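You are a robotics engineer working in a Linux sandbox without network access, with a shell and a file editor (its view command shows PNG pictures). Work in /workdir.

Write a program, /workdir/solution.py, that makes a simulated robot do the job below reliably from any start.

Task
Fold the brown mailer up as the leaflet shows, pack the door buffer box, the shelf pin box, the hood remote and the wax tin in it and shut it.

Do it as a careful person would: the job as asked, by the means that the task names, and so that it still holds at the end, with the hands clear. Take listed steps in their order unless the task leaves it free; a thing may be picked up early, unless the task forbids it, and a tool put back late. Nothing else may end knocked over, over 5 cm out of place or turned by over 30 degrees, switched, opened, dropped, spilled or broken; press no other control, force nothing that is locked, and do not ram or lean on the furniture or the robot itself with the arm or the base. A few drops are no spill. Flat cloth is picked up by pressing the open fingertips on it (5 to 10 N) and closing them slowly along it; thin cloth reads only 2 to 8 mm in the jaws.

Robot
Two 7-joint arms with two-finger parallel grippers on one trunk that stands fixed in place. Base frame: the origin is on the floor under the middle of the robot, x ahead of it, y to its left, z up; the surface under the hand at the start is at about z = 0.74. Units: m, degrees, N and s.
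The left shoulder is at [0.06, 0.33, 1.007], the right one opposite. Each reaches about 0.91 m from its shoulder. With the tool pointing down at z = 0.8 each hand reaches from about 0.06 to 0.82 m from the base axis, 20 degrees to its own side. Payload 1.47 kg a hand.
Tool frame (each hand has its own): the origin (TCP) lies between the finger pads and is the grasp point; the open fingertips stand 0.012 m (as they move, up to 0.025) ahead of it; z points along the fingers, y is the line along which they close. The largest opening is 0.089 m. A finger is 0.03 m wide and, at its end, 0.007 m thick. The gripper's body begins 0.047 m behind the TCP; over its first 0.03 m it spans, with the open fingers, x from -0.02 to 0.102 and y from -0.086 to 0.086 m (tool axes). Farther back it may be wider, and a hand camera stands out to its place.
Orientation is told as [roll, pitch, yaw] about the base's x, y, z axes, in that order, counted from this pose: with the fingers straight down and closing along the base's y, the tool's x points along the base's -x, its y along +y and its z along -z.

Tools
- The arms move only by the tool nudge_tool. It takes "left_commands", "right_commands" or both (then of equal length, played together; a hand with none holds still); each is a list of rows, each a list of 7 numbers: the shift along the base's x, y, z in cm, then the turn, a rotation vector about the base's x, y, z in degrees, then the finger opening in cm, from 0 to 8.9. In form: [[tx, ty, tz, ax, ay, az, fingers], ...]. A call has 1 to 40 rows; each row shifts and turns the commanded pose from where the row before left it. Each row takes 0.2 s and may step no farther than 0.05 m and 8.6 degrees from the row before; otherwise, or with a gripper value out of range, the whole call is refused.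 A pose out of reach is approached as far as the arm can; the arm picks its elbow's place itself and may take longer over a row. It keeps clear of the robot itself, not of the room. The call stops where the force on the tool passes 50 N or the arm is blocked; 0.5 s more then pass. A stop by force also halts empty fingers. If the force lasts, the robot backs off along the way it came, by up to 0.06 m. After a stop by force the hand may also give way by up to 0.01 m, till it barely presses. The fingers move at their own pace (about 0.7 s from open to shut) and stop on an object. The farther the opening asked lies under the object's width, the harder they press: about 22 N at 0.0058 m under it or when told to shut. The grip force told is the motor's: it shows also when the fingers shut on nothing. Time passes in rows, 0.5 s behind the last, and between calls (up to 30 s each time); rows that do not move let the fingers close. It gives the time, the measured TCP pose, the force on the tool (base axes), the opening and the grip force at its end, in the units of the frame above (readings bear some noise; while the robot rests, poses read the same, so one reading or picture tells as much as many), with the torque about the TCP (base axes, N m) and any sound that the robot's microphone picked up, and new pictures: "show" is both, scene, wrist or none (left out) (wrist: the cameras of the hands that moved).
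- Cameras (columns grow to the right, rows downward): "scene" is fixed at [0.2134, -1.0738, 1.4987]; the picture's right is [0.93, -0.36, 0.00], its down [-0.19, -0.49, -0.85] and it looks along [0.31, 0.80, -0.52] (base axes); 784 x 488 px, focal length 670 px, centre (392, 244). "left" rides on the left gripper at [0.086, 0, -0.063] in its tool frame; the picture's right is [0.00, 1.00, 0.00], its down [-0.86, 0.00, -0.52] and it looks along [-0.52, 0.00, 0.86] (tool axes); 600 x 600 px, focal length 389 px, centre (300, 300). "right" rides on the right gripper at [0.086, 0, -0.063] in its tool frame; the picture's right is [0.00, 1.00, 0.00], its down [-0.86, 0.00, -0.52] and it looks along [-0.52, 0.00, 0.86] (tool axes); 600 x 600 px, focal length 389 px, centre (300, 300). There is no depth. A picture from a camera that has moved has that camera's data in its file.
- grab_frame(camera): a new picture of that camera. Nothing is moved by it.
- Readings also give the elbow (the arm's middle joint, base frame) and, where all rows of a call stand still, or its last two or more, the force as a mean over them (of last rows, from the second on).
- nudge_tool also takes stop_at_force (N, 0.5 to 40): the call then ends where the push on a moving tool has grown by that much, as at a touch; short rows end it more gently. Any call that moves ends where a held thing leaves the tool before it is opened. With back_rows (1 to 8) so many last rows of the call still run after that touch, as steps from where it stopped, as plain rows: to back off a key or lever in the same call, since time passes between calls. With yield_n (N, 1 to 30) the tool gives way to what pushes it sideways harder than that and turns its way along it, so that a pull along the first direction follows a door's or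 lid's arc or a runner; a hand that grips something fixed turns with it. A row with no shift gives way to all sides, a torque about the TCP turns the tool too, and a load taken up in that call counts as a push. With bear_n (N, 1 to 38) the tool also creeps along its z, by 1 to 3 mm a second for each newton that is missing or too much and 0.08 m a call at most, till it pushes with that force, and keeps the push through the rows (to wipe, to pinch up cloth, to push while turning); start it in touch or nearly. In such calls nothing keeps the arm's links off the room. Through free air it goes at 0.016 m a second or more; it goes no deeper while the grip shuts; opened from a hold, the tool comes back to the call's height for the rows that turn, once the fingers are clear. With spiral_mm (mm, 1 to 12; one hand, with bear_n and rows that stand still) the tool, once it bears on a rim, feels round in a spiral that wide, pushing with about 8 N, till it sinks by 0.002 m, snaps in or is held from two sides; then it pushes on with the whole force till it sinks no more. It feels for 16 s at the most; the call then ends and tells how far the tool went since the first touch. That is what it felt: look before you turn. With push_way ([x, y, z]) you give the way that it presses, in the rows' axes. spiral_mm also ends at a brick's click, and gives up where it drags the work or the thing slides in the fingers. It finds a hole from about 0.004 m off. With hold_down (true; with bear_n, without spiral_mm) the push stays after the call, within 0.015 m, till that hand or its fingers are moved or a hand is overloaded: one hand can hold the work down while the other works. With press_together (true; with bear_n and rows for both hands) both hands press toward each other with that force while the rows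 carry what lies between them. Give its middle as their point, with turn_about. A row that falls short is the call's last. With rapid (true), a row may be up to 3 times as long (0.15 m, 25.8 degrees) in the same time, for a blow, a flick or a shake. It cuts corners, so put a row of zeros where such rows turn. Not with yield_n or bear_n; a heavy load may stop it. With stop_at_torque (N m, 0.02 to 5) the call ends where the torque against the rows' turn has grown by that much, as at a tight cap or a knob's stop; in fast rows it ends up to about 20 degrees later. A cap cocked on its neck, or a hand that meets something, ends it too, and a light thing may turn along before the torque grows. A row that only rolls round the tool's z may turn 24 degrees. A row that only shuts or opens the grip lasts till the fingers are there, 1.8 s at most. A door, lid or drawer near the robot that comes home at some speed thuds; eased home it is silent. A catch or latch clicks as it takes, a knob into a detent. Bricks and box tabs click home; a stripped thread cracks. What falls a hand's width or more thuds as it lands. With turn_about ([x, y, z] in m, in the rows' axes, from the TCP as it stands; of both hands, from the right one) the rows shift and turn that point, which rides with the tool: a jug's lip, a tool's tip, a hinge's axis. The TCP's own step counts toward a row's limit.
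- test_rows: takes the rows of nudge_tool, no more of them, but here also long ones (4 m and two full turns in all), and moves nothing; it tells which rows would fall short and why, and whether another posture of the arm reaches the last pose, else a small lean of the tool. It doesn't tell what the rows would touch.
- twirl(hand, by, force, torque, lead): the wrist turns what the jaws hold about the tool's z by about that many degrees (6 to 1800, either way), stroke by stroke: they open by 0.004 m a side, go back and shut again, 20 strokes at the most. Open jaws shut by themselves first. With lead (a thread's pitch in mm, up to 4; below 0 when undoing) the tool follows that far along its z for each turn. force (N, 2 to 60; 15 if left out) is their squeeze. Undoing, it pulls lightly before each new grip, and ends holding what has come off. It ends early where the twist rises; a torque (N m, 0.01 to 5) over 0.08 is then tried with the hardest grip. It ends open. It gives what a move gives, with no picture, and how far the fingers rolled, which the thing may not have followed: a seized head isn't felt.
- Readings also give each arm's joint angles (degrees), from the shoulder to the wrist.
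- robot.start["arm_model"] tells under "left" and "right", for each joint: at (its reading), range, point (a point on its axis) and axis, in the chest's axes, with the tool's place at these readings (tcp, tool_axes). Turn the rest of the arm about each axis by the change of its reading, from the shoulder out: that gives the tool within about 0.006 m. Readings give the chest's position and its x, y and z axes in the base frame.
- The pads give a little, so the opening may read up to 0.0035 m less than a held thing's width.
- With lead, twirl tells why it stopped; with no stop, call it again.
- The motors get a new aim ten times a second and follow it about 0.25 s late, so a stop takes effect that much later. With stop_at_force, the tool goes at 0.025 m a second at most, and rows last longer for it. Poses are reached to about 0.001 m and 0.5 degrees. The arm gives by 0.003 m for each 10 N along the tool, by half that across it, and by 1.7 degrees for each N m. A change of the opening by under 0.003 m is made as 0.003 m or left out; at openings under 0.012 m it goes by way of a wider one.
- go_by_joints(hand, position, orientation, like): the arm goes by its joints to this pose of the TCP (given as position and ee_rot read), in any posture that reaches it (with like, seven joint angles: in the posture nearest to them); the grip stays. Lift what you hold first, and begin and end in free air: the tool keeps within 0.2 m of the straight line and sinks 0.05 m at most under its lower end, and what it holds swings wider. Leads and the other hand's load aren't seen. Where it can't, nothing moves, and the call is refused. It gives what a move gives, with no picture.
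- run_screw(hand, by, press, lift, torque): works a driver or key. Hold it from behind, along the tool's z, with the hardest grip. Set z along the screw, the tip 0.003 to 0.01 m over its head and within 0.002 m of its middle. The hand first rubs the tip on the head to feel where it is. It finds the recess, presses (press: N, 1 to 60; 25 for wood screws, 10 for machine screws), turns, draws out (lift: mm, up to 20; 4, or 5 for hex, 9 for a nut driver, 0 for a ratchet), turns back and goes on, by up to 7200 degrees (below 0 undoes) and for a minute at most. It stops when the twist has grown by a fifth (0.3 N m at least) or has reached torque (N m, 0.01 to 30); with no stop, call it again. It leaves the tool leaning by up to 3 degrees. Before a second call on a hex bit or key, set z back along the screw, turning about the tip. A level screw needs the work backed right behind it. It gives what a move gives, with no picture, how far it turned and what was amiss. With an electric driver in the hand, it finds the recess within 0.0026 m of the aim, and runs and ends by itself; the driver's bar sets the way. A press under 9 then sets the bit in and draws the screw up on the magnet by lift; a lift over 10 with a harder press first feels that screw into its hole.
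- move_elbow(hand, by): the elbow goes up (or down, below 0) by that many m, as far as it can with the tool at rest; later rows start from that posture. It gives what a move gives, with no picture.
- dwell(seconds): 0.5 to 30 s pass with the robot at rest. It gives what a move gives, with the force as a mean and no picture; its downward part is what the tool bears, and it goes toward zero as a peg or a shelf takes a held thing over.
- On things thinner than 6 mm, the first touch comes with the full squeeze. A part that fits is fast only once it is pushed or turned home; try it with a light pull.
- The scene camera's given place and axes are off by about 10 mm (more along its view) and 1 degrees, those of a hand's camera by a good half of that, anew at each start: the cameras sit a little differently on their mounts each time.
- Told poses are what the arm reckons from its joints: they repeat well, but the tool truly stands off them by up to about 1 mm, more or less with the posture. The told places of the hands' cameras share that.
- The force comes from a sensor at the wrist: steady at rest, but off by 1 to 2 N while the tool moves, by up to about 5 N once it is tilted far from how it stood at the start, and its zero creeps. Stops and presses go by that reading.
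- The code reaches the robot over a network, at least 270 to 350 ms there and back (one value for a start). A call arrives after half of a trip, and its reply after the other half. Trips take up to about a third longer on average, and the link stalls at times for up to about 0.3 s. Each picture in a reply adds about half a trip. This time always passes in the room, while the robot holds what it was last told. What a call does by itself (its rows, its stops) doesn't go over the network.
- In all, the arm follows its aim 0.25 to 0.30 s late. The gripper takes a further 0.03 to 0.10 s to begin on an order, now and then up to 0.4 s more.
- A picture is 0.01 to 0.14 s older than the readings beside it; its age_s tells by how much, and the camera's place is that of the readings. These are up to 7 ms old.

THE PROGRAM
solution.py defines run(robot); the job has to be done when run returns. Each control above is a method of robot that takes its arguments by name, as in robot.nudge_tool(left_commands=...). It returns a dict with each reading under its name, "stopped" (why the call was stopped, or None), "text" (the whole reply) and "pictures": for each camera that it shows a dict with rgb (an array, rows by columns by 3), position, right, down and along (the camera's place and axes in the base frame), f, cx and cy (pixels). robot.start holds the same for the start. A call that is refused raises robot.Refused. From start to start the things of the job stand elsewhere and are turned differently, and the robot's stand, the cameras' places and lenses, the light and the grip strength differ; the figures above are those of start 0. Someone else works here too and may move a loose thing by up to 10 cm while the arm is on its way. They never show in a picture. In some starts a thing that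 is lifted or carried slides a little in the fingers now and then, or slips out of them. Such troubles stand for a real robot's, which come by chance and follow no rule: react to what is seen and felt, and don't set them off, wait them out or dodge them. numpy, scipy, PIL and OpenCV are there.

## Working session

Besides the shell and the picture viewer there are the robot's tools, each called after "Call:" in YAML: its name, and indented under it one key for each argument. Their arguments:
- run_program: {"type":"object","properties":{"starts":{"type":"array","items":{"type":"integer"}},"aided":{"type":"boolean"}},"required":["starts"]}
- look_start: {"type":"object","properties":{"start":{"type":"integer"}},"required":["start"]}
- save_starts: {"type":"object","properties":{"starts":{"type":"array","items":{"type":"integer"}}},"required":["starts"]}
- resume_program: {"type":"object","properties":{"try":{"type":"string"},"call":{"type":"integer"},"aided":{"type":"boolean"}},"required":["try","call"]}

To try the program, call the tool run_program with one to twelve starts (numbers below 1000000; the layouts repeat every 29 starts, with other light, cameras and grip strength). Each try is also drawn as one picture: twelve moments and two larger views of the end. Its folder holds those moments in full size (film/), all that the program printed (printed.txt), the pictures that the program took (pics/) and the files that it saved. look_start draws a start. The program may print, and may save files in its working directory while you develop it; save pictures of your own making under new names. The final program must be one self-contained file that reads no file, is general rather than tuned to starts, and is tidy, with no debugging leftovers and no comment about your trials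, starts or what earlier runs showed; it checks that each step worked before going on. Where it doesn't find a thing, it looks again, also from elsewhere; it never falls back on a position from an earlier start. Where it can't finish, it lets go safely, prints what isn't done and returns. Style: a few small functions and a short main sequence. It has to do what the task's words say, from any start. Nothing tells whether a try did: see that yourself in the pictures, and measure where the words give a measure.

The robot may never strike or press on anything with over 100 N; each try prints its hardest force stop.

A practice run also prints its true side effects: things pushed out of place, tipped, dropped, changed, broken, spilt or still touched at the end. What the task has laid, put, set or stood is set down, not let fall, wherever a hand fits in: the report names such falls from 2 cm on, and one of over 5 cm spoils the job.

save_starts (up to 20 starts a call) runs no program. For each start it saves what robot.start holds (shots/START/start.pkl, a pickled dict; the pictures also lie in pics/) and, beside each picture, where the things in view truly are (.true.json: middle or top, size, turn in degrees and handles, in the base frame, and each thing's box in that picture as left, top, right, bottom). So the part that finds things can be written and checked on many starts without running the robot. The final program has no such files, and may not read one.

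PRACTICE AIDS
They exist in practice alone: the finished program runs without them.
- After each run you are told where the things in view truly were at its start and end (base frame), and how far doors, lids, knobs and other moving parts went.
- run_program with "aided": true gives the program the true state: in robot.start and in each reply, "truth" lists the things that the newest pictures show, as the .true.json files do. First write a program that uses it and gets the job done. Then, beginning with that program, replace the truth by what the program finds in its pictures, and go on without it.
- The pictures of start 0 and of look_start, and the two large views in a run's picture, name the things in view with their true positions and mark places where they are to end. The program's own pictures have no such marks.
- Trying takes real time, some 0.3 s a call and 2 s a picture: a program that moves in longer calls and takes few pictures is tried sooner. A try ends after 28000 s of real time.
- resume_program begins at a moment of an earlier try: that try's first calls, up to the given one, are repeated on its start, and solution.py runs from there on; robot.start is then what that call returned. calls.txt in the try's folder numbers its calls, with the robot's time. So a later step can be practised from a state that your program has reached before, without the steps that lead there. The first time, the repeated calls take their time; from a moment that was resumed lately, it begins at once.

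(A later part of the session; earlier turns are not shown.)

```bash
cd /workdir && cat src/a_geo.py src/c_bot.py
```

```text
"""Fold the roll-end mailer, pack the four things in it and shut it.

Lengths are in mm and angles in degrees. A hand or a side is +1 (left) or -1 (right).
The mailer's own axes are u (toward the lid), v (to its left) and z (up from the table),
with the origin under the middle of its floor.
"""
from collections import namedtuple
from functools import partial
from itertools import permutations

import cv2
import numpy as np
from scipy.spatial.transform import Rotation

LEFT, RIGHT = 1, -1
BOTH = (LEFT, RIGHT)
NAME = {LEFT: 'left', RIGHT: 'right'}
TABLE = 740.0
OPEN = 89
FAR = 680  # from a shoulder; beyond it an upright hand is at the end of its reach
UP = np.array([0.0, 0.0, 1.0])
TOOL_DOWN = np.diag([-1.0, 1.0, -1.0])
ramp = np.interp


class Failed(Exception):
    """A step did not work and cannot be made good."""


# ---------------------------------------------------------------- geometry

def sin(a):
    return np.sin(np.radians(a))


def cos(a):
    return np.cos(np.radians(a))


def wrap(a, low=-180):
    return (a - low) % 360 + low


def vec(*parts):
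    return np.array(parts, float)


def level(azimuth):
    return vec(cos(azimuth), sin(azimuth), 0)


def azimuth_of(d):
    return np.degrees(np.arctan2(d[1], d[0]))


def rot(axis, angle):
    axis = np.asarray(axis, float)
    return Rotation.from_rotvec(axis / np.linalg.norm(axis) * angle, degrees=True).as_matrix()


def turn_of(matrix):
    return Rotation.from_matrix(matrix).as_rotvec(degrees=True)


def span(a, b, step):
    return np.linspace(a, b, int(abs(b - a) / step) + 2)


def attitude(camera, lean=0, toward=0):
    """Fingers down, the hand's camera at an azimuth, its body leaning toward another."""
    return rot(level(toward + 90), lean) @ rot(UP, camera - 180) @ TOOL_DOWN


def leaning(camera, lean):
    """The same with the lean as a level vector."""
    return attitude(camera, np.linalg.norm(lean), azimuth_of(lean))


def lean_of(axes):
    """The lean of an attitude as a level vector."""
    return level(azimuth_of(-axes[:, 2])) * np.degrees(np.arccos(min(-axes[2, 2], 1)))


def roll_of(h, axes):
    """The camera's azimuth, mirrored for the left hand, in the range that the wrist can pass through."""
    upright = leaning(180, lean_of(axes)).T @ axes
    return wrap(-h * (180 - azimuth_of(upright[:, 0])), -145)


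def tip_length(width):
    """How far the fingertips stand ahead of the TCP at this opening."""
    return np.sqrt(55 ** 2 - (width / 2 - 9) ** 2) - 29.9


class Pose(namedtuple('Pose', 'at axes width')):
    """A hand's TCP and axes in the base frame, and its opening."""

    def shifted(self, by):
        return self._replace(at=self.at + by)

    def at_height(self, z):
        return self._replace(at=vec(*self.at[:2], TABLE + z))

    def opened(self, width):
        return self._replace(width=width)


class Frame:
    """A place and turn on the table."""

    def __init__(self, x, y, yaw):
        self.x, self.y, self.yaw = x, y, yaw
        self.origin, self.axes = vec(x, y, TABLE), rot(UP, yaw)

    def world(self, p):
        return self.origin + np.asarray(p, float) @ self.axes.T

    def local(self, p):
        return (p - self.origin) @ self.axes

    def pose(self, p, axes, width=0, finger=None):
        """The pose with the middle of the fingertips at p, or else the lowest corner
        of the pad that lies in the direction `finger`."""
        tip = vec(0, 0, tip_length(width))
        if finger is not None:
            tip[0] = -15 * np.clip(axes[2, 0] / 0.15, -1, 1)
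            tip[1] = width / 2 * np.sign(axes[:, 1] @ finger)
        return Pose(self.world(p - axes @ tip), self.axes @ axes, width)


BASE = Frame(0, 0, 0)


# ---------------------------------------------------------------- the things

def mailer_panels():
    """name: (parent, point on its crease, direction away from the crease, outline when flat)"""
    def both_sides(half):
        return half + [(u, -v) for u, v in half[::-1]]

    panels = {
        'floor': (None, (0, 0), (1, 0), both_sides([(-59, 98.3), (59, 98.3)])),
        'front': ('floor', (-59, 0), (-1, 0),
                  both_sides([(-110, 2), (-113, 8), (-121, 11), (-121, 95), (-59, 95)])),
        'back': ('floor', (59, 0), (1, 0), both_sides([(59, 95), (122, 95)])),
        'lid': ('back', (122, 0), (1, 0), both_sides([(122, 87), (237, 87)])),
        'tuck': ('lid', (237, 0), (1, 0), both_sides([(237, 82.5), (275, 82.5), (288.5, 76.5), (294.3, 62)])),
    }
    ear = [(61, 95), (119.5, 95), (117.5, 125), (104.5, 149.5), (61, 149.5)]
    wing = [(125, 86.5), (132, 104), (144, 120), (159, 133), (178, 141), (212, 141), (230, 86.5)]
    for s in BOTH:
        for name, parent, outline in (
                ('front ear', 'front', [(-u, v) for u, v in ear]), ('back ear', 'back', ear),
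                ('wing', 'lid', wing),
                ('outer', 'floor', [(-60, 98.3), (60, 98.3), (60, 161.4), (-60, 161.4)]),
                ('top', ('outer', s), [(-57, 161.4), (57, 161.4), (57, 168.1), (-57, 168.1)]),
                ('inner', ('top', s), [(-56.5, 168.1), (56.5, 168.1), (53.5, 230), (-53.5, 230)])):
            panels[name, s] = (parent, (0, s * outline[0][1]), (0, s), [(u, s * v) for u, v in outline])
    return panels


PANELS = mailer_panels()
MIDDLE = vec(55, 0, 0)  # of the flat blank


class Slab:
    """An upright prism, with points along the rims of its two faces."""

    def __init__(self, outline, height):
        outline = np.array(outline, float)
        if cv2.contourArea(outline.astype('f4'), oriented=True) < 0:
            outline = outline[::-1]
        self.corners = np.array([[[*p, z] for p in outline] for z in (0, height)])
        points, outward = [], []
        for a, b in zip(outline, np.roll(outline, -1, 0)):
            count = max(int(np.linalg.norm(b - a) / 4), 1)
            for k in (np.arange(count) + 0.5) / count:
                points += [[*(a + (b - a) * k), z] for z in (0, height)]
                outward += 2 * [vec(b[1] - a[1], a[0] - b[0], 0) / np.linalg.norm(b - a)]
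        self.points, self.outward = np.array(points), np.array(outward)
        self.faces = np.outer(np.sign(self.points[:, 2] - height / 2), UP)


class Mailer:
    """The mailer's place and the angles of its creases."""
    slabs = {name: Slab(panel[3], 3) for name, panel in PANELS.items()}

    def __init__(self, frame, folds=()):
        self.frame, self.folds = frame, {**dict.fromkeys(PANELS, 0.0), **dict(folds)}

    def parts(self):
        """(slab, axes, origin) of each panel in the base frame."""
        placed = {None: (self.frame.axes, self.frame.origin)}
        for name, (parent, crease, away, _) in PANELS.items():
            axes, origin = placed[parent]
            crease, fold = vec(*crease, 1.5), rot((away[1], -away[0], 0), self.folds[name])
            placed[name] = axes @ fold, origin + axes @ (crease - fold @ crease)
        return [(self.slabs[name], *placed[name]) for name in PANELS]


# A thing's top is painted in patches: (x, y, length, width, corner radius, log of its colour over the table's).
Kind = namedtuple('Kind', 'height patches')
KINDS = {
    'door buffer box': Kind(17, [(0, 0, 66, 44, 0, (0.54, 0.5, 0.45)), (0, -5, 66, 2, 0, (-0.2, 0, -0.1)),
                                 (16.5, -14, 21, 9, 0, (0, 0, 0)), (-1, 8, 54, 5, 0, (0.3, 0.33, 0.28))]),
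    'hood remote': Kind(16, [(0, 0, 78, 36, 4, (-0.7, -0.7, -0.7)), (-27, 0, 6, 20, 0, (-0.1, -0.1, -0.1)),
                             *[(x, 0, 10.5, 10.5, 5.2, (0.2, 0.2, 0.2)) for x in (-15, -1.3, 12.5)],
                             (26.5, 0, 10.5, 10.5, 5.2, (-0.5, 0, -0.5))]),
    'shelf pin box': Kind(18, [(0, 0, 62, 40, 0, (-0.5, -0.2, 0.17)), (0, -5, 62, 2, 0, (0.3, 0.3, 0.35)),
                               (16, -13, 22, 11, 0, (0.25, 0.22, 0.22)), (0, 7.5, 50, 6, 0, (0.1, 0.15, 0.3))]),
    'wax tin': Kind(18, [(0, 0, 48, 48, 24, (0.2, -0.46, -0.6)), (0, 0, 26, 26, 13, (0.25, -0.25, -0.35))]),
}


class Thing:
    """One of the things to pack, its length along the frame's first axis."""

    def __init__(self, name, frame, floor=0):
        self.name, self.frame, self.floor = name, frame, floor
        self.length, self.width = KINDS[name].patches[0][2:4]
        self.round = self.length == self.width

    def parts(self):
        corners = [(1, 1), (-1, 1), (-1, -1), (1, -1)] * vec(self.length, self.width) / 2
        return [(Slab(corners, KINDS[self.name].height), self.frame.axes, self.frame.origin)]


# ---------------------------------------------------------------- the robot

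def shoulder(h):
    return vec(60, 330 * h, 1007)


def outward(h, point):
    return level(azimuth_of(point - shoulder(h)))


def fill_in(poses, step, turn):
    """The poses after the first, with more between them where they lie too far apart for a row."""
    path = []
    for a, b in zip(poses, poses[1:]):
        twist = turn_of(b.axes @ a.axes.T)
        count = max(1, int(np.ceil(max(np.linalg.norm(b.at - a.at) / step, np.linalg.norm(twist) / turn) - 1e-6)))
        path += [Pose(a.at + (b.at - a.at) * k, Rotation.from_rotvec(twist * k, degrees=True).as_matrix() @ a.axes,
                      a.width + (b.width - a.width) * k) for k in np.arange(1, count + 1) / count]
    return path


def row(a, b):
    return np.r_[(b.at - a.at) / 10, turn_of(b.axes @ a.axes.T), np.clip(b.width, 0, OPEN) / 10].tolist()


def swing(h, start, goal):
    """The way between two poses on which the wrist rolls the way round that it can."""
    rolls, leans = (np.array(part) for part in zip(*[(roll_of(h, p.axes), lean_of(p.axes)) for p in (start, goal)]))
    return [Pose(start.at + (goal.at - start.at) * k, leaning(-h * (rolls @ (1 - k, k)), (1 - k, k) @ leans),
                 goal.width) for k in np.linspace(0, 1, int(np.ptp(rolls) / 90) + 2)[1:]]


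class Bot:
    """The robot in mm, with the pose that each hand was last told."""

    def __init__(self, robot):
        self.robot, self.reply = robot, robot.start
        self.cameras = {h: Camera() for h in BOTH}
        self.aim = {h: self.pose(h) for h in BOTH}

    def read(self, h, name):
        return np.array(self.reply[f'{NAME[h]}_{name}'])

    def pose(self, h):
        axes = Rotation.from_euler('xyz', self.read(h, 'ee_rot'), degrees=True).as_matrix() @ TOOL_DOWN
        return Pose(self.read(h, 'position') * 1000, axes, min(float(self.read(h, 'width')) * 1000, OPEN))

    def force(self, h):
        return self.read(h, 'contact_force')

    def tip(self, h):
        at, axes, width = self.pose(h)
        return at + axes[:, 2] * tip_length(width)

    def aim_here(self, h):
        self.aim[h] = self.pose(h).opened(self.aim[h].width)

    def fell_short(self, h):
        pose, aim = self.pose(h), self.aim[h]
        return (np.linalg.norm(pose.at - aim.at) > 5 + np.linalg.norm(self.force(h))
                or np.linalg.norm(turn_of(pose.axes @ aim.axes.T)) > 4)

    def move_both(self, ways, step=35, turn=7, **options):
        """Lead each hand through its poses. Tells whether they got to the end."""
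        paths = {h: fill_in([self.aim[h], *way], step, turn) for h, way in ways.items()}
        count = max(map(len, paths.values()))
        for first in range(0, count, 40):
            rows = {}
            for h, path in paths.items():
                poses = [self.aim[h]] + [path[min(i, len(path) - 1)] for i in range(first, min(first + 40, count))]
                rows[NAME[h] + '_commands'], self.aim[h] = list(map(row, poses, poses[1:])), poses[-1]
            self.reply = self.robot.nudge_tool(**rows, **options)
            short = [h for h in paths if self.reply['stopped'] or 'bear_n' not in options and self.fell_short(h)]
            for h in paths if 'bear_n' in options else short:
                self.aim_here(h)
            if short:
                return False
        return True

    def move(self, h, *way, **options):
        return self.move_both({h: way}, **options)

    def shift(self, h, by, **options):
        return self.move(h, self.aim[h].shifted(by), **options)

    def grip(self, h, width):
        self.move(h, self.aim[h].opened(width))
        return self.pose(h).width

    def travel(self, stops):
        """Take each hand through free air by way of its stops. Tells whether they got there."""
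        ways = {h: [pose for a, b in zip([self.aim[h], *way], way) for pose in swing(h, a, b)]
                for h, way in stops.items()}
        return self.move_both(ways, turn=8.4)

    def jump(self, h, pose):
        """Go to the pose by the joints, with the elbow high and well away from the other arm."""
        self.reply = self.robot.go_by_joints(
            hand=NAME[h], position=(pose.at / 1000).tolist(), like=[5, -10, 0, 110, 0, 75, 10 - roll_of(h, pose.axes)],
            orientation=Rotation.from_matrix(pose.axes @ TOOL_DOWN).as_euler('xyz', degrees=True).tolist())
        self.aim_here(h)

    def view(self, h):
        return View(self.robot.grab_frame(camera=NAME[h])['pictures'][NAME[h]], self.cameras[h])

    def touch(self, h, pose):
        """Lower the hand past the pose till it touches. Tells how high above the pose that was."""
        self.move(h, pose.shifted(6 * UP))
        self.move(h, pose.shifted(-8 * UP), step=1.5, stop_at_force=2.5)
        return self.pose(h).at[2] - pose.at[2]

    def bear(self, h, force):
        """Press down and keep pressing, making up for the way the arm gives outward."""
        give = 0.33 * force * outward(h, self.aim[h].at)
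        self.move(h, *[self.aim[h].shifted(-k * give) for k in (0, 0.2, 0.5, 0.75, 0.9, 1, 1, 1, 1, 1)],
                  bear_n=force, hold_down=True, push_way=[0, 0, -1])

    def hold(self, h, pose, force):
        self.touch(h, pose)
        self.bear(h, force)

    def let_up(self, hands, height):
        """Ease off what the hands press on, and lift them."""
        goals, ways = {h: self.pose(h).opened(self.aim[h].width).shifted(height * UP) for h in hands}, {}
        for h in hands:
            ease = max(self.force(h)[2], 0) * (0.33 * outward(h, self.aim[h].at) + UP / 1.5)
            ways[h] = [self.aim[h].shifted(k * ease) for k in (0.25, 0.5, 0.75, 1, 1)]
        self.move_both(ways)
        for _ in range(3):
            for h in hands:
                self.aim_here(h)
            if self.move_both({h: [goal] for h, goal in goals.items()}, step=12):
                return


def pressed(h, pose, depth):
    """The aim that presses down at the pose, making up for the way the arm gives outward."""
    return pose.shifted(-depth * (UP + 0.45 * outward(h, pose.at)))
```

```bash
cd /workdir && cat src/b_see.py src/d_scene.py
```

```text
# ---------------------------------------------------------------- seeing

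FINGERS_IN_VIEW = np.array([[(0, 430), (90, 372), (165, 372), (165, 475), (95, 600), (0, 600)],
                            [(600, 430), (510, 372), (435, 372), (435, 475), (505, 600), (600, 600)]])


class Camera:
    """What has been learnt about a hand camera: the error of its told mounting and its colour cast."""

    def __init__(self):
        self.error = np.zeros(7)
        self.gain = None


class View:
    """A hand camera's picture, taken with open fingers."""

    def __init__(self, picture, camera):
        self.camera = camera
        self.place = np.array(picture['position']) * 1000
        self.axes = np.array([picture['right'], picture['down'], picture['along']], float)
        self.focal, self.centre = picture['f'], vec(picture['cx'], picture['cy']) - 0.5
        self.clear = np.ones(picture['rgb'].shape[:2], np.uint8)
        cv2.fillPoly(self.clear, FINGERS_IN_VIEW, 0)
        rgb = cv2.GaussianBlur(picture['rgb'].astype('f4'), (0, 0), 0.8)
        if camera.gain is None:
            camera.gain = self.grey_balance(rgb)
        rgb = rgb * camera.gain + 13
        r, g, b = np.moveaxis(rgb / rgb.sum(2, keepdims=True), 2, 0)
        self.brown = r - b
        self.card = np.float32(self.clear * np.where(self.brown > CARD_TINT, 1, -1))
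        self.colours = np.log(rgb / np.median(rgb[self.clear > 0]))
        self.trust = np.minimum(cv2.distanceTransform(np.pad(self.clear, 1), cv2.DIST_L2, 3)[1:-1, 1:-1], 30) ** 2

    def grey_balance(self, rgb):
        """Channel gains that make the table grey."""
        grid = np.mgrid[480:800:8, -450:450:8].reshape(2, -1).T
        at = self.project(BASE.world(np.c_[grid, 0 * grid[:, 0]]))
        colours = sample(rgb, at[sample(self.clear, at) > 0]) + 1
        colours = colours[colours.sum(1) > 0.5 * np.median(colours.sum(1))]
        warmth = (colours[:, 0] - colours[:, 2]) / colours.sum(1)
        grey = np.median(colours[warmth < np.percentile(warmth, 10) + 0.06], 0)
        return (grey.mean() / grey).astype('f4')

    def project(self, points, error=None):
        error = self.camera.error if error is None else error
        p = (points - self.place) @ self.axes.T - error[:3]
        p = p @ Rotation.from_rotvec(error[3:6], degrees=True).as_matrix()
        return self.centre + self.focal * (1 + error[6] / 100) * p[..., :2] / np.maximum(p[..., 2:], 10)

    def shape_of(self, thing):
        """The mask of the thing as it would look from here."""
        mask = np.zeros_like(self.clear)
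        for slab, axes, origin in thing.parts():
            faces = np.rint(self.project(slab.corners @ axes.T + origin) * 16).astype('i4')
            sides = np.stack([faces[0], faces[1], np.roll(faces[1], 1, 0), np.roll(faces[0], 1, 0)], 1)
            for polygon in (*faces, *sides):
                cv2.fillPoly(mask, [polygon], 1, shift=4)
        return mask

    def from_above(self, image, chart, z):
        """The image redrawn on the chart, for what lies at this height."""
        return sample(image, self.project(chart.points + UP * z))

    def weight(self, chart, z):
        """How well each cell of the chart is seen."""
        return self.from_above(self.trust, chart, z) * (300 / np.linalg.norm(chart.points - self.place, axis=2)) ** 4


def sample(image, at):
    """The image's values at these (column, row) places; 0 outside of it."""
    shape = at.shape[:-1]
    grid = at.reshape(-1, shape[-1] if len(shape) > 1 else 1, 2).astype('f4')
    return cv2.remap(image, grid, None, cv2.INTER_LINEAR).reshape(shape + image.shape[2:])


class Chart:
    """A raster on the table with x along its columns and y along its rows."""

    def __init__(self, low, high, step):
        self.low, self.step = vec(*low), step
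        y, x = np.mgrid[low[1]:high[1]:step, low[0]:high[0]:step]
        self.points = BASE.world(np.dstack([x, y, 0 * x]))

    def cells(self, points):
        return (np.asarray(points)[..., :2] - self.low) / self.step

    def footprint(self, thing):
        mask = np.zeros(self.points.shape[:2], np.uint8)
        for slab, axes, origin in thing.parts():
            cv2.fillPoly(mask, [np.rint(self.cells(slab.corners[0] @ axes.T + origin)).astype('i4')], 1)
        return mask


def around(frame, radius, step):
    return Chart((frame.x - radius, frame.y - radius), (frame.x + radius + 1, frame.y + radius + 1), step)


DESK = Chart((200, -760), (1040, 760), 3)
CARD_TINT = 0.115
CARD_COLOUR = vec(0.2, -0.05, -0.35)


def rim_points(thing):
    """The points on the thing's rims, and the normals of the two surfaces that meet at each."""
    return [np.vstack(each) for each in zip(*[
        (slab.points @ axes.T + origin, slab.outward @ axes.T, slab.faces @ axes.T)
        for slab, axes, origin in thing.parts()])]


def find_rim(view, thing, reach):
    """Where the picture shows the thing's outline, within `reach` pixels of where it is expected:
    the rim points' numbers, their normals, the places found along those, and the share found."""
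    points, outward, faces = rim_points(thing)
    at, sight = view.project(points), view.place - points
    along = view.project(points + np.cross(faces, outward)) - at
    normal = along[:, ::-1] * (1, -1) / (np.linalg.norm(along, axis=1)[:, None] + 1e-9)
    mask = view.shape_of(thing)
    covered = lambda d: sample(mask, at + d * normal) > 0
    normal[covered(2.5)] *= -1
    keep = np.sum(outward * sight, 1) * np.sum(faces * sight, 1) < 0
    keep &= ~covered(2) & ~covered(4) & ~covered(0.6 * reach) & covered(-3)
    for d in (-reach - 3, 0, reach + 3):
        keep &= sample(view.clear, at + d * normal) > 0
    index = np.flatnonzero(keep)
    if not len(index):
        return index, normal[index], np.zeros(0), 0
    offsets = np.arange(-reach - 2.5, reach + 2.6, 0.5)
    line = sample(view.brown, at[index, None] + offsets[:, None] * normal[index, None])
    step = (line[:, :-10] + line[:, 2:-8] + line[:, 4:-6] - line[:, 6:-4] - line[:, 8:-2] - line[:, 10:]) / 3
    a, b, c = step[:, :-2], step[:, 1:-1], step[:, 2:]
    peaks = b * (b >= a) * (b >= c) * (b > 0.045) * np.exp(-0.5 * (offsets[6:-6] / reach) ** 2)
    places = offsets[6:-6] + 0.25 * (a - c) / np.minimum(a - 2 * b + c, -1e-9)
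    found, good = places[np.arange(len(index)), peaks.argmax(1)], peaks.max(1) > 0
    index = index[good]
    return index, normal[index], np.sum(at[index] * normal[index], 1) + found[good], len(good)


def fit(views, make, start, spread, reaches=(20, 12, 7, 4, 3), calibrate=False):
    """Adjust the numbers from which `make` builds a thing till its outline matches the pictures,
    and with `calibrate` the cameras' errors too. Gives the numbers and the share of the outline seen."""
    cameras = list(dict.fromkeys(view.camera for view in views)) if calibrate else []
    count = len(start)
    x = np.concatenate([start] + [camera.error for camera in cameras])
    prior = np.concatenate([start] + [np.zeros(7)] * len(cameras))
    spread = np.concatenate([spread] + [(5, 5, 5, 0.6, 0.6, 0.6, 1)] * len(cameras))

    def misses(x, rims):
        errors = {camera: x[count + 7 * i:][:7] for i, camera in enumerate(cameras)}
        points = rim_points(make(x[:count]))[0]
        return np.concatenate([np.sum(view.project(points[index], errors.get(view.camera)) * normal, 1) - found
                               for view, (index, normal, found, _) in zip(views, rims)])

    for reach in reaches:
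        rims = [find_rim(view, make(x[:count]), reach) for view in views]
        miss = misses(x, rims)
        slope = np.array([(misses(x + 0.01 * d, rims) - miss) / 0.01 for d in np.eye(len(x))]).T
        change = np.zeros(len(x))
        for scale in (reach / 2, reach / 3, reach / 4, reach / 4):
            weighted = slope.T / (1 + ((miss + slope @ change) / scale) ** 2) ** 2 / 9
            change = -np.linalg.solve(weighted @ slope + np.diag(spread ** -2.0),
                                      weighted @ miss + (x - prior) / spread ** 2)
        x = x + change
        for i, camera in enumerate(cameras):
            camera.error = x[count + 7 * i:][:7]
    return x[:count], np.sum(abs(misses(x, rims)) < 2) / max(sum(rim[3] for rim in rims), 1)


def search_mailer(views, folds):
    """The mailer's rough place anywhere on the table, from the card that lies flat."""
    votes = sum(view.from_above(view.card, DESK, 3) for view in views).clip(-1, 1)
    stamp = around(BASE, 321, DESK.step)
    votes = np.pad(votes, len(stamp.points) // 2)
    best = -np.inf, None
    for yaw in range(-180, 180, 4):
        inside = stamp.footprint(Mailer(Frame(0, 0, yaw), folds)).astype('f4')
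        score = cv2.matchTemplate(votes, 2 * inside - cv2.dilate(inside, np.ones((15, 15))), cv2.TM_CCORR)
        if score.max() > best[0]:
            best = score.max(), Frame(*DESK.points[np.unravel_index(score.argmax(), score.shape)][:2], yaw)
    return Mailer(best[1], folds)


def overlap(views, mailer):
    """How many more of the pixels that the mailer would cover are card than are not."""
    return sum(np.sum(view.card[view.shape_of(mailer) > 0]) for view in views)


def slide_mailer(views, mailer):
    """The mailer shifted and turned, step by step, for as long as it covers more card."""
    score = overlap(views, mailer)
    for size in (32, 16, 8, 4):
        better = True
        while better:
            better = False
            for x, y, yaw in np.vstack([np.eye(3), -np.eye(3)]) * (size, size, size / 3):
                moved = Mailer(Frame(mailer.frame.x + x, mailer.frame.y + y, mailer.frame.yaw + yaw), mailer.folds)
                if (gained := overlap(views, moved)) > score + 50:
                    mailer, score, better = moved, gained, True
    return mailer


def choose_folds(views, mailer, choices):
    """The mailer with that choice of crease angles which covers most card; in doubt the first."""
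    mailers = [Mailer(mailer.frame, {**mailer.folds, **choice}) for choice in choices]
    scores = [overlap(views, each) + 250 * (each is mailers[0]) for each in mailers]
    return mailers[np.argmax(scores)]


def fit_mailer(views, mailer, loose=(), **options):
    """The mailer moved, and its loose creases turned, to match the pictures; and how well it does."""
    def make(x):
        return Mailer(Frame(*x[:3]), {**mailer.folds, **dict(zip(loose, x[3:]))})

    f = mailer.frame
    x, seen = fit(views, make, [f.x, f.y, f.yaw] + [mailer.folds[name] for name in loose],
                  [30, 30, 10] + [10] * len(loose), **options)
    return make(x), seen


def bare_table(views):
    """The cells of DESK that show the grey table top."""
    votes = 0
    for view in views:
        seen = view.from_above(view.clear, DESK, 0) > 0
        colours = view.from_above(view.colours, DESK, 0)
        grey, light = seen & (np.ptp(colours, axis=2) < 0.15), colours.mean(2)
        votes = votes + 2 * (grey & (light > np.percentile(light[grey], 85) - 0.95)) - 1 * seen
    bare = cv2.morphologyEx(np.uint8(votes > 0), cv2.MORPH_OPEN, np.ones((3, 3)))
    _, labels, sizes, _ = cv2.connectedComponentsWithStats(bare)
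    return (labels > 0) & (sizes[labels, cv2.CC_STAT_AREA] > 1000)


def near_edge(bare):
    """A frame on the table's near edge, straight ahead of the robot and facing inward."""
    rows = np.flatnonzero(bare.any(1))
    x, y = DESK.points[rows, bare[rows].argmax(1), :2].T
    lines = [(x[i] - slope * y[i], slope) for i in range(0, len(x), 4) for slope in np.arange(-0.3, 0.3, 0.005)]
    start, slope = max(lines, key=lambda line: np.sum(abs(x - line[0] - line[1] * y) < 5))
    on = abs(x - start - slope * y) < 7
    slope, start = np.polyfit(y[on], x[on], 1)
    return Frame(start - DESK.step / 2, 0, -azimuth_of((1, slope)))


def mosaic(views, chart, z):
    """The log colours of what lies at this height, mostly from the nearest views."""
    total, weights = 0, 1e-9
    for view in views:
        weight = view.weight(chart, z)[..., None]
        total, weights = total + weight * view.from_above(view.colours, chart, z), weights + weight
    return np.float32(total / weights)


def painted_top(name, yaw, step, ground, slant):
    """The thing's top on a ground of that colour, and a mask of it and its margin
    without its sides, which reach as far as `slant`."""
    def distance(patch, shift=0):
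        x, y, length, width, radius, _ = patch
        out = abs(Frame(0, 0, yaw).local(points - shift)[..., :2] - (x, y)) - (length / 2, width / 2) + radius
        return np.linalg.norm(np.maximum(out, 0), axis=2) + np.minimum(out.max(2), 0) - radius

    points, patches = around(BASE, 48, step).points, KINDS[name].patches
    picture = np.zeros(points.shape) + ground
    for patch in patches:
        picture += np.clip(0.5 - distance(patch) / max(step, 2), 0, 1)[..., None] * (patch[5] - picture)
    top = distance(patches[0])
    sides = (top > -1) & (np.min([distance(patches[0], k * slant) for k in (0.3, 0.6, 1)], 0) < np.minimum(top - 1, 3))
    return picture, np.float32((top < MARGIN) & ~sides)


MARGIN = 6
SHADE = -0.2
HUES = np.float32([(0.3, 0.3, 0.3), (1, 0, -1), (-0.7, 1.4, -0.7)]).T


def matches(name, views, chart, yaws, floor, slant=0 * UP):
    """Yield the frames where the thing's painted top correlates best with the pictures, and how well."""
    image = mosaic(views, chart, floor + KINDS[name].height) @ HUES
    squares, scores = np.sum(image ** 2, 2), []
    for yaw in yaws:
        picture, mask = painted_top(name, yaw, chart.step, (CARD_COLOUR if floor else 0) + SHADE, slant)
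        mask /= mask.sum()
        picture = (picture - np.tensordot(mask, picture)) @ HUES
        shared = sum(cv2.filter2D(image[..., c], -1, np.float32(mask * picture[..., c])) for c in range(3))
        varied = cv2.filter2D(squares, -1, mask) - np.sum(cv2.filter2D(image, -1, mask) ** 2, 2)
        scores.append(shared / np.sqrt((abs(varied) + 0.005) * np.tensordot(mask, picture ** 2).sum()))
    scores, turns = np.max(scores, 0), np.argmax(scores, 0)
    for _ in range(4):
        cell = np.unravel_index(scores.argmax(), scores.shape)
        yield Frame(*chart.points[cell][:2], yaws[turns[cell]]), scores[cell]
        scores[np.linalg.norm(chart.points - chart.points[cell], axis=2) < 40] = -1


def search_thing(name, views, chart, floor=0):
    """The thing, searched for coarsely on the chart and then finely, or None if it is not seen."""
    height, no_turn = KINDS[name].height, name == 'wax tin'
    for rough, _ in matches(name, views, chart, [0] if no_turn else np.arange(0, 360, 12), floor):
        yaws = [0] if no_turn else rough.yaw + np.add.outer((0, 180), np.arange(-16, 17, 2)).ravel()
        for view in sorted(views, key=lambda view: -view.weight(around(rough, 36, 12), floor + height).min())[:2]:
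            sight = view.place - rough.origin
            frame, score = next(matches(name, [view], around(rough, 64, 1), yaws, floor,
                                        sight * (1, 1, 0) * height / sight[2]))
            if score > 0.66:
                return Thing(name, frame, floor)
    return None


# ---------------------------------------------------------------- keeping track

# Where the right hand looks from: its fingertips, its camera's azimuth and its lean toward that.
SURVEY = [((395, -230, 410), 165, 12), ((620, -170, 280), 0, 0), ((560, -114, 305), -90, 0)]
OTHER_LOOKS = [((560, -420, 300), -90, 0), ((640, -300, 300), 180, 0), ((480, -380, 280), 0, 0)]


def look_poses(look):
    (x, y, z), camera, lean = look
    return {h: BASE.pose((x, -h * y, z), attitude(-h * camera, lean, -h * camera), OPEN) for h in BOTH}


def views_from(bot, poses):
    high = {h: bot.aim[h].at_height(max(bot.aim[h].at[2] - TABLE, 260)) for h in poses}
    bot.travel({h: [high[h], pose] for h, pose in poses.items()})
    return [bot.view(h) for h in poses]


def park(bot, frame, cameras, height=130, width=None):
    """Take the hands up and out beside the mailer, and turn their cameras to these azimuths there."""
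    stops = {}
    for h, camera in cameras.items():
        aim = bot.aim[h]
        goal = Pose(frame.world((-15, h * 255, height)), frame.axes @ attitude(camera),
                    aim.width if width is None else width)
        risen = aim.at_height(max(aim.at[2] - TABLE, 130))
        stops[h] = [risen, risen._replace(at=vec(*goal.at[:2], risen.at[2]),
                                          axes=attitude(-h * roll_of(h, aim.axes))), goal]
    bot.travel(stops)


def any_angle(name, expected, most=110):
    """Choices for a crease: the expected angle first."""
    return [{name: angle} for angle in (expected, *range(0, most + 1, 8))]


class Scene:
    """What is known of the table, the mailer and the things."""

    def __init__(self, bot):
        self.bot = bot
        for h, pose in look_poses(SURVEY[0]).items():
            bot.grip(h, OPEN)
            bot.jump(h, pose)
        views = []
        for look in SURVEY + OTHER_LOOKS:
            views += views_from(bot, look_poses(look))
            if len(views) >= 2 * len(SURVEY):
                self.mailer, seen = fit_mailer(views, search_mailer(views, {}), calibrate=True,
                                               reaches=(24, 16, 10, 6, 4, 3, 3))
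                self.things = {name: search_thing(name, views, DESK) for name in KINDS}
                if seen > 0.5 and all(self.things.values()):
                    break
        else:
            raise Failed('the mailer and the four things were not all found')
        bare = bare_table(views)
        self.edge = near_edge(bare)
        covered = sum(DESK.footprint(each) for each in (self.mailer, *self.things.values()))
        self.table = bare | (distance_from(covered) < 25) & (self.edge.local(DESK.points)[..., 0] > 0)

    @property
    def frame(self):
        return self.mailer.frame

    @property
    def folds(self):
        return self.mailer.folds

    def check(self, *choices):
        """Look at the mailer from both sides; measure its place, and its creases among these choices."""
        for turn in (0, 45, -45):
            beside = Frame(*self.frame.world(MIDDLE / 2)[:2], self.edge.yaw)
            park(self.bot, beside, {h: h * (90 + turn) for h in BOTH}, 250, OPEN)
            for h in BOTH:
                if abs(self.bot.read(h, 'joint angles')[2]) > 20:
                    self.bot.jump(h, self.bot.aim[h])
            views = [self.bot.view(h) for h in BOTH]
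            mailer = Mailer(self.frame, {**self.folds, **{k: v for each in choices for k, v in each[0].items()}})
            for _ in range(2):
                for each in choices:
                    mailer = choose_folds(views, mailer, each)
                mailer = slide_mailer(views, mailer)
            mailer, seen = fit_mailer(views, mailer, [name for name, angle in mailer.folds.items() if angle])
            if seen > 0.4:
                self.mailer = mailer
                return seen
        raise Failed('the mailer is not as it should be')

    def search(self, name):
        """Look for a thing that is not where it was, from one place after another."""
        for look in SURVEY[::-1] + OTHER_LOOKS:
            thing = search_thing(name, views_from(self.bot, look_poses(look)), DESK)
            if thing:
                self.things[name] = thing
                return thing
        raise Failed(f'the {name} was not found')


def distance_from(mask):
    return cv2.distanceTransform(np.uint8(mask == 0), cv2.DIST_L2, 5) * DESK.step


def until(done, step, what, tries=3):
    """Repeat the step till it is seen to be done."""
    for _ in range(tries):
        if done():
            return
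        step()
    if not done():
        raise Failed(f'{what} did not work')
```

```bash
cd /workdir && cat src/e_things.py src/g_pack.py
```

```text
# ---------------------------------------------------------------- handling the things

def reach_of(h, point):
    return np.linalg.norm((point - shoulder(h))[..., :2], axis=-1)


def side_of(scene, thing):
    return LEFT if thing.frame.y > scene.frame.world(MIDDLE)[1] else RIGHT


def grasp_of(h, thing, height=4):
    """The pose that takes the thing: across its width, or leaning back from it where it lies far off."""
    at = thing.frame.origin
    away, lean = azimuth_of(at - shoulder(h)), ramp(reach_of(h, at), [FAR, 700, 820, 860], [0, 10, 26, 34])
    if thing.round:
        camera, width = away if lean else h * 90, thing.width
    elif lean:
        quarters = round((away - thing.frame.yaw) / 90)
        camera, width = thing.frame.yaw + 90 * quarters, (thing.width, thing.length)[quarters % 2]
        lean /= np.sqrt(cos(camera - away))
    else:
        camera, width = -h * (-135 + (-h * thing.frame.yaw + 135) % 180), thing.width
    return BASE.pose(vec(*at[:2], thing.floor + height + 13 * sin(lean)), attitude(camera, lean, camera + 180), width)


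def lane(scene, h, pose, height):
    """The pose moved out beside the mailer, where the hand passes the standing lid."""
    u, v, _ = scene.frame.local(pose.at)
    if scene.folds['back'] > 45:
        v = h * max(h * v, 265)
    return pose._replace(at=scene.frame.world((u, v, height)))


def hover_over(bot, scene, h, name):
    """Go over the thing and look at it, till it is seen where it was expected. Tells whether it was."""
    for height in (140, 70, 70, 70):
        before = scene.things[name]
        hover = grasp_of(h, before).opened(OPEN).shifted(height * UP)
        bot.travel({h: [lane(scene, h, hover, 170), hover] if height > 70 else [hover]})
        thing = search_thing(name, [bot.view(h)], around(before.frame, 180, 3))
        if thing is None:
            return False
        scene.things[name] = thing
        if height == 70 and np.linalg.norm(thing.frame.origin - before.frame.origin) < 15:
            return True
    return False


def leave(bot, scene, h):
    """Take the empty hand up from a thing on the table and back beside the mailer."""
    risen = bot.aim[h].at_height(170)
    bot.travel({h: [risen, lane(scene, h, risen, 170)]})


def pick(bot, scene, name, height=4):
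    """Close a hand on the thing. Gives that hand and the thing as it lay."""
    for _ in range(5):
        h = side_of(scene, scene.things[name])
        if not hover_over(bot, scene, h, name):
            leave(bot, scene, h)
            scene.search(name)
            continue
        grasp = grasp_of(h, scene.things[name], height)
        wide = grasp.opened(min(grasp.width + 24, OPEN))
        bot.travel({h: [wide.shifted(28 * UP)]})
        if bot.move(h, wide, step=5, stop_at_force=8) and abs(bot.grip(h, grasp.width - 7) - grasp.width + 1) < 3.5:
            return h, scene.things[name]
        bot.grip(h, wide.width)
        leave(bot, scene, h)
    raise Failed(f'the {name} could not be taken')


def holds(bot, h):
    return bot.pose(h).width > bot.aim[h].width + 2


def set_down(bot, h, pose):
    """Lower what the hand holds till it stands, and let go of it. Tells how high above the pose that was."""
    width = bot.pose(h).width
    bot.move(h, pose.shifted(-5 * UP), step=3, stop_at_force=3)
    height = bot.pose(h).at[2] - pose.at[2]
    bot.grip(h, width + 7)
    return height


def room_for(thing, blocked):
    """For each cell of DESK, how far the thing would lie from the blocked cells if it were there."""
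    stamp = around(BASE, 48, DESK.step).footprint(Thing(thing.name, Frame(0, 0, thing.frame.yaw)))
    return distance_from(cv2.dilate(np.uint8(blocked), stamp))


def free_spot(scene, h, thing, zone):
    """The nearest place on the hand's side where the thing is out of the way and easy to take."""
    others = sum(DESK.footprint(other) for other in scene.things.values() if other.name != thing.name)
    room = np.min([room_for(thing, zone) - 8, room_for(thing, ~scene.table), room_for(thing, others) - 12,
                   FAR - 10 - reach_of(h, DESK.points), h * scene.goal.local(DESK.points)[..., 1]], 0)
    cost = np.linalg.norm(DESK.points - thing.frame.origin, axis=2) - 30 * np.minimum(room, 22)
    if room.max() <= 0:
        raise Failed(f'there is no room for the {thing.name}')
    return DESK.points[np.unravel_index(cost.argmin(), cost.shape)]


def put_aside(bot, scene, h, thing, zone):
    """Carry the thing that the hand has closed on to a free spot."""
    name, spot = thing.name, free_spot(scene, h, thing, zone)
    goal = bot.aim[h].shifted(spot - thing.frame.origin)
    if bot.move(h, bot.aim[h].shifted(24 * UP), goal.shifted(24 * UP), goal.shifted(8 * UP), step=25) and holds(bot, h):
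        set_down(bot, h, goal)
    bot.grip(h, min(goal.width + 27, OPEN))
    bot.shift(h, 40 * UP)
    scene.things[name] = Thing(name, Frame(*(spot + bot.aim[h].at - goal.at)[:2], thing.frame.yaw))
    found = hover_over(bot, scene, h, name)
    leave(bot, scene, h)
    if not found:
        scene.search(name)


def in_the_way(scene, zone):
    """The names of the things that lie in the zone or too far off."""
    return [name for name, thing in scene.things.items() if not thing.floor and (
        distance_from(zone)[DESK.footprint(thing) > 0].min() < 10
        or reach_of(side_of(scene, thing), thing.frame.origin) > FAR)]


def clear_away(bot, scene, goal):
    zone = work_zone(scene.frame, goal)
    until(lambda: not in_the_way(scene, zone),
          lambda: put_aside(bot, scene, *pick(bot, scene, in_the_way(scene, zone)[0]), zone), 'making room', 10)


# ---------------------------------------------------------------- bringing the blank to the table's edge

CREEP = 1.2  # fingertips that drag the card go this much farther than it does


def work_place(scene):
    """Where the blank is folded: square to the table, its front wall a little over the edge."""
    x = scene.edge.x + 95
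    v = min(np.clip(scene.edge.local(scene.frame.origin)[1], -60, 50), ramp(x, [490, 525, 565], [50, 0, -110]))
    return Frame(*scene.edge.world((95, v, 0))[:2], scene.edge.yaw)


def stroke(frame, goal, share=1.0):
    """Where the blank is after this share of one stroke toward the goal."""
    yaw = frame.yaw + share * np.clip(wrap(goal.yaw - frame.yaw), -50, 50)
    middle = (1 - share) * frame.world(MIDDLE) + share * goal.world(MIDDLE)
    return Frame(*(middle - rot(UP, yaw) @ MIDDLE)[:2], yaw)


def work_zone(frame, goal):
    """The cells of DESK that the blank sweeps on its way, and those that the hands need round it."""
    u, v, _ = np.moveaxis(goal.local(DESK.points), 2, 0)
    zone = (abs(u) < 35) & (abs(v) < 320) | (abs(u - 255) < 60) & (abs(v + 130) < 40)
    zone |= np.hypot(u - 59, np.maximum(abs(v) - 141, 0)) < 85
    for _ in range(4):
        for share in np.linspace(0, 1, 20):
            zone |= DESK.footprint(Mailer(stroke(frame, goal, share))) > 0
        frame = stroke(frame, goal)
    return zone


def in_place(scene):
    u, v, _ = scene.goal.local(scene.frame.origin)
    return abs(u) < 8 and abs(v) < 10 and abs(wrap(scene.frame.yaw - scene.goal.yaw)) < 2.5


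def drag_points(scene):
    """For each hand the middle of a small flap that stays on the table, in reach and well to its side."""
    frames = [stroke(scene.frame, scene.goal, share) for share in (0, CREEP / 2, CREEP)]
    spots = [vec(u, s * v, 0) for u, v in ((-90, 120), (0, 130), (0, 198), (90, 120), (185, 112)) for s in BOTH]

    def margin(pair):
        left, right = (np.array([frame.world(spot) for frame in frames]) for spot in pair)
        return min(*(left - right)[:, 1] / 2 - 80, *scene.edge.local(np.r_[left, right])[:, 0],
                   *730 - reach_of(LEFT, left), *730 - reach_of(RIGHT, right))

    return dict(zip(BOTH, max(permutations(spots, 2), key=margin)))


def drag(bot, scene):
    """Slide the blank under two fingertips by one stroke."""
    clear_away(bot, scene, scene.goal)
    points = drag_points(scene)

    def pose(h, share, z=0):
        point = stroke(scene.frame, scene.goal, share).world(points[h])
        return BASE.pose(BASE.local(point) + (z + 7) * UP, attitude(h * 90, 15, h * 100))

    bot.travel({h: [pose(h, 0).at_height(bot.aim[h].at[2] - TABLE), pose(h, 0, 20)] for h in BOTH})
    heights = {h: bot.touch(h, pose(h, 0)) for h in BOTH}
    count = int(max(np.linalg.norm(pose(h, CREEP).at - pose(h, 0).at) for h in BOTH) / 7) + 2
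    shares = [0, 0, 0, 0, *np.linspace(0, CREEP, min(count, 35))]
    bot.move_both({h: [pose(h, k, heights[h]) for k in shares] for h in BOTH}, bear_n=9)
    bot.let_up(BOTH, 60)
    scene.mailer = Mailer(stroke(scene.frame, scene.goal))
    scene.check()


# ---------------------------------------------------------------- packing

# In the order of packing: where the fingers have room to set a thing down, and how it is pushed from there.
STOWAGE = {'door buffer box': ((-5, -26), (0, -34)), 'hood remote': ((-5, 26), (0, 38)),
           'shelf pin box': ((-2, 2), (35, 0)), 'wax tin': ((-20, 2), (0, 0))}


def push_home(bot, frame, h, thing, at, push):
    """Slide the thing along the box's floor with shut fingers."""
    way = push / np.linalg.norm(push)
    axes = attitude(h * 90, 12, 0) if way[0] else attitude(180)
    behind = at - way * (thing.width / 2 + 12) + 8 * UP
    start = frame.pose(behind - way * (3 if way[0] else 6), axes)
    bot.move(h, start.shifted(28 * UP))
    if bot.move(h, start, step=10, stop_at_force=8):
        bot.move(h, frame.pose(behind + push, axes), step=10, stop_at_force=8)
        bot.shift(h, -8 * frame.axes @ way)


def look_in_box(bot, scene, h, name):
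    frame = scene.frame
    bot.travel({h: [frame.pose((-15, 0, 135), attitude(180), OPEN)]})
    thing = search_thing(name, [bot.view(h)], around(frame, 150, 3), 3)
    return thing if thing and all(abs(frame.local(thing.frame.origin))[:2] < (50, 85)) else None


def pack(bot, scene, name):
    frame, (at, push) = scene.frame, (vec(*each, 0) for each in STOWAGE[name])
    height = 8 if push[0] else 4
    h, thing = pick(bot, scene, name, height)
    if reach_of(h, thing.frame.origin) > FAR:
        return put_aside(bot, scene, h, thing, work_zone(frame, frame))
    axes = attitude(h * 90 if push[0] else 180)
    goal = frame.pose(at + (height + 3) * UP, axes, thing.width).opened(bot.aim[h].width)
    lifted = bot.aim[h].shifted(26 * UP)
    gate = frame.pose((-25, h * 215, height + 26), axes, thing.width).opened(goal.width)
    over = goal.shifted(73 * UP)
    carried = (bot.move(h, lifted) and bot.travel({h: [lane(scene, h, lifted, lifted.at[2] - TABLE), gate]})
               and bot.move(h, gate.at_height(over.at[2] - TABLE), over.shifted(frame.axes @ (-20, 0, 0)), over,
                            goal.shifted(26 * UP)) and holds(bot, h))
    if carried and set_down(bot, h, goal) < 4 and push.any():
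        bot.shift(h, 30 * UP)
        push_home(bot, frame, h, thing, at, push)
    bot.move(h, bot.aim[h].shifted(frame.axes @ (-5, 0, 50)), bot.aim[h].shifted(frame.axes @ (-15, 0, 110)))
    scene.things[name] = look_in_box(bot, scene, h, name)
    park(bot, frame, {h: 180})
    if not scene.things[name]:
        scene.search(name)


# ---------------------------------------------------------------- shutting the lid

def hold_rim(bot, frame, h):
    """Press on a side wall, one fingertip lying across it."""
    pose = frame.pose((-28, h * 106, 67), attitude(h * 90, 10, h * 90), 36)
    bot.move(h, pose.shifted(frame.axes @ (-20, h * 40, 60)), pose.shifted(15 * UP))
    bot.touch(h, pose)
    bot.shift(h, frame.axes @ (0, -h * 2, -2))
    bot.bear(h, 28)


def wing_pose(frame, s, angle, gap=0):
    angles, tilt = [0, 90, 130, 165], rot((0, 1, 0), ramp(angle, [0, 15, 90, 160], [0, -8, 0, 7]))
    axes = leaning(180, [ramp(angle, angles, [0, 0, -8, -18]), s * ramp(angle, angles, [24, 25, 22, 8])])
    behind = tilt @ level(s * angle)
    return against(frame, tilt @ (55 * UP + 40 * level(s * (angle + 90))) + (59, s * 86.5, 64.5) + gap * behind, behind, axes)


def fold_wing(bot, scene, s):
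    frame, start = scene.frame, scene.folds['wing', s]
    park(bot, frame, {s: 180, -s: -s * 90}, width=0)
    hold_rim(bot, frame, -s)
    first = wing_pose(frame, s, start, 14)
    bot.move(s, first.shifted(frame.axes @ (-60, s * 90, 30)), first.shifted(frame.axes @ (5, s * 70, 15)), first)
    bot.move(s, *[wing_pose(frame, s, a) for a in span(start, 166, 5)], step=12)
    bot.move(s, *[wing_pose(frame, s, a) for a in span(158, 75, 8)])
    bot.shift(s, frame.axes @ (-20, s * 60, 20))
    bot.let_up([-s], 50)
    scene.check(any_angle(('wing', s), 90, 130))


def lid_point(lid, tuck, along, out=0):
    """A point on the tuck flap (on the lid, where `along` is below 0), `out` off the card's middle."""
    def way(angle):
        return vec(-sin(angle), 0, cos(angle))

    angle = lid + tuck * (along > 0)
    return (59, 0, 64.5) + 115 * way(lid) + along * way(angle) + out * way(angle - 90)


def fork_pose(frame, angle, width=6, up=0):
    return frame.pose(lid_point(0, angle, 26 + up) + (0, 60, 0), rot((0, 1, 0), -angle) @ attitude(-90, 4, 90), width)


def crease_tuck(bot, scene):
    """Take the tuck flap between the fingers and twist it over."""
    frame, start = scene.frame, scene.folds['tuck']
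    park(bot, frame, {LEFT: -90, RIGHT: -90}, width=24)
    hold_rim(bot, frame, RIGHT)
    bot.move(LEFT, bot.aim[LEFT].at_height(290), fork_pose(frame, start, 24, 45), fork_pose(frame, start, 24))
    bot.grip(LEFT, 6)
    bot.move(LEFT, *[fork_pose(frame, a) for a in (*span(start, 105, 5), *span(100, 55, 6))])
    bot.move(LEFT, fork_pose(frame, 55, 20), fork_pose(frame, 55, 20, 55))
    bot.move(LEFT, frame.pose((-40, 120, 275), attitude(-90), 20))
    bot.let_up([RIGHT], 50)
    scene.check(any_angle('tuck', 56))


def between(frame, front, back):
    """The left hand's two fingertips at these points."""
    apart = back - front
    return frame.pose((front + back) / 2 + (0, 45, 0), attitude(90, azimuth_of(apart[::2]), 180), np.linalg.norm(apart))


def bending_pose(frame, tuck):
    """One finger behind the standing lid, the other drawing the tuck flap toward it."""
    front = lid_point(0, tuck, ramp(tuck, [80, 100], [36, 41]), ramp(tuck, [55, 90], [5, 1.5]))
    return between(frame, front, vec(63, 0, front[2]))


def leading_pose(frame, lid):
    angles = [0, 30, 60, 68]
    return between(frame, lid_point(lid, ramp(lid, angles, [117, 117, 116, 114]), ramp(lid, angles, [41, 37, 35, 33]), 1.5),
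                   lid_point(lid, 0, -ramp(lid, angles, [18, 35, 44, 46]), 1.5))


def pushing_pose(frame, lid):
    back = lid_point(lid, 0, -46, 1.5)
    return between(frame, back - (68, 0, 0), back)


def shut_lid(bot, scene):
    """Lead the lid down with its tuck flap drawn in, let the flap go behind the front wall and press the lid home."""
    frame = scene.frame
    park(bot, frame, {LEFT: 90, RIGHT: -90})
    hold_rim(bot, frame, RIGHT)
    first = bending_pose(frame, 55)
    bot.move(LEFT, bot.aim[LEFT].at_height(290), first.shifted(45 * UP), first.shifted(25 * UP))
    bot.move(LEFT, *[bending_pose(frame, a) for a in span(55, 117, 5)], step=10)
    bot.move(LEFT, *[leading_pose(frame, a) for a in span(0, 68, 3)])
    bot.move(LEFT, pushing_pose(frame, 68), step=5, turn=4)
    bot.move(LEFT, *[pushing_pose(frame, a) for a in span(68, 90, 3)])
    bot.move(LEFT, pressed(LEFT, bot.aim[LEFT], 5), step=3)
    bot.move(LEFT, bot.aim[LEFT].shifted(10 * UP), bot.aim[LEFT].shifted(70 * UP), step=10)
    bot.let_up([RIGHT], 50)
    scene.check(any_angle('lid', 90), [{'tuck': 90}, {'tuck': 60}])


# ---------------------------------------------------------------- the job

def do_job(bot, scene):
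    def bent(angle, *names):
        return lambda: all(scene.folds[name] > angle for name in names)

    def step(action, *arguments):
        return lambda: (clear_away(bot, scene, scene.frame), action(bot, scene, *arguments))

    until(lambda: scene.folds['front'] or in_place(scene), partial(drag, bot, scene), 'bringing the blank to the edge', 9)
    until(bent(55, 'front'), step(fold_front), 'folding the front wall')
    until(bent(22, 'back'), step(lift_back), 'lifting the lid', 4)
    until(bent(55, 'back'), step(fold_back), 'folding the back wall')
    for s in (RIGHT, LEFT):
        until(bent(65, ('back ear', s), ('front ear', s)), step(fold_ears, s), f'folding the {NAME[s]} ears')
    for s in (RIGHT, LEFT):
        until(lambda: flap_angle(scene, s) > 250, step(fold_side, s), f'rolling the {NAME[s]} wall in', 4)
    for name in STOWAGE:
        until(lambda: scene.things[name].floor, step(pack, name), f'packing the {name}', 5)
    for s in (RIGHT, LEFT):
        until(bent(78, ('wing', s)), step(fold_wing, s), f'folding the {NAME[s]} wing')
    until(bent(45, 'tuck'), step(crease_tuck), 'creasing the tuck flap')
    until(bent(85, 'lid'), step(shut_lid), 'shutting the lid')
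```

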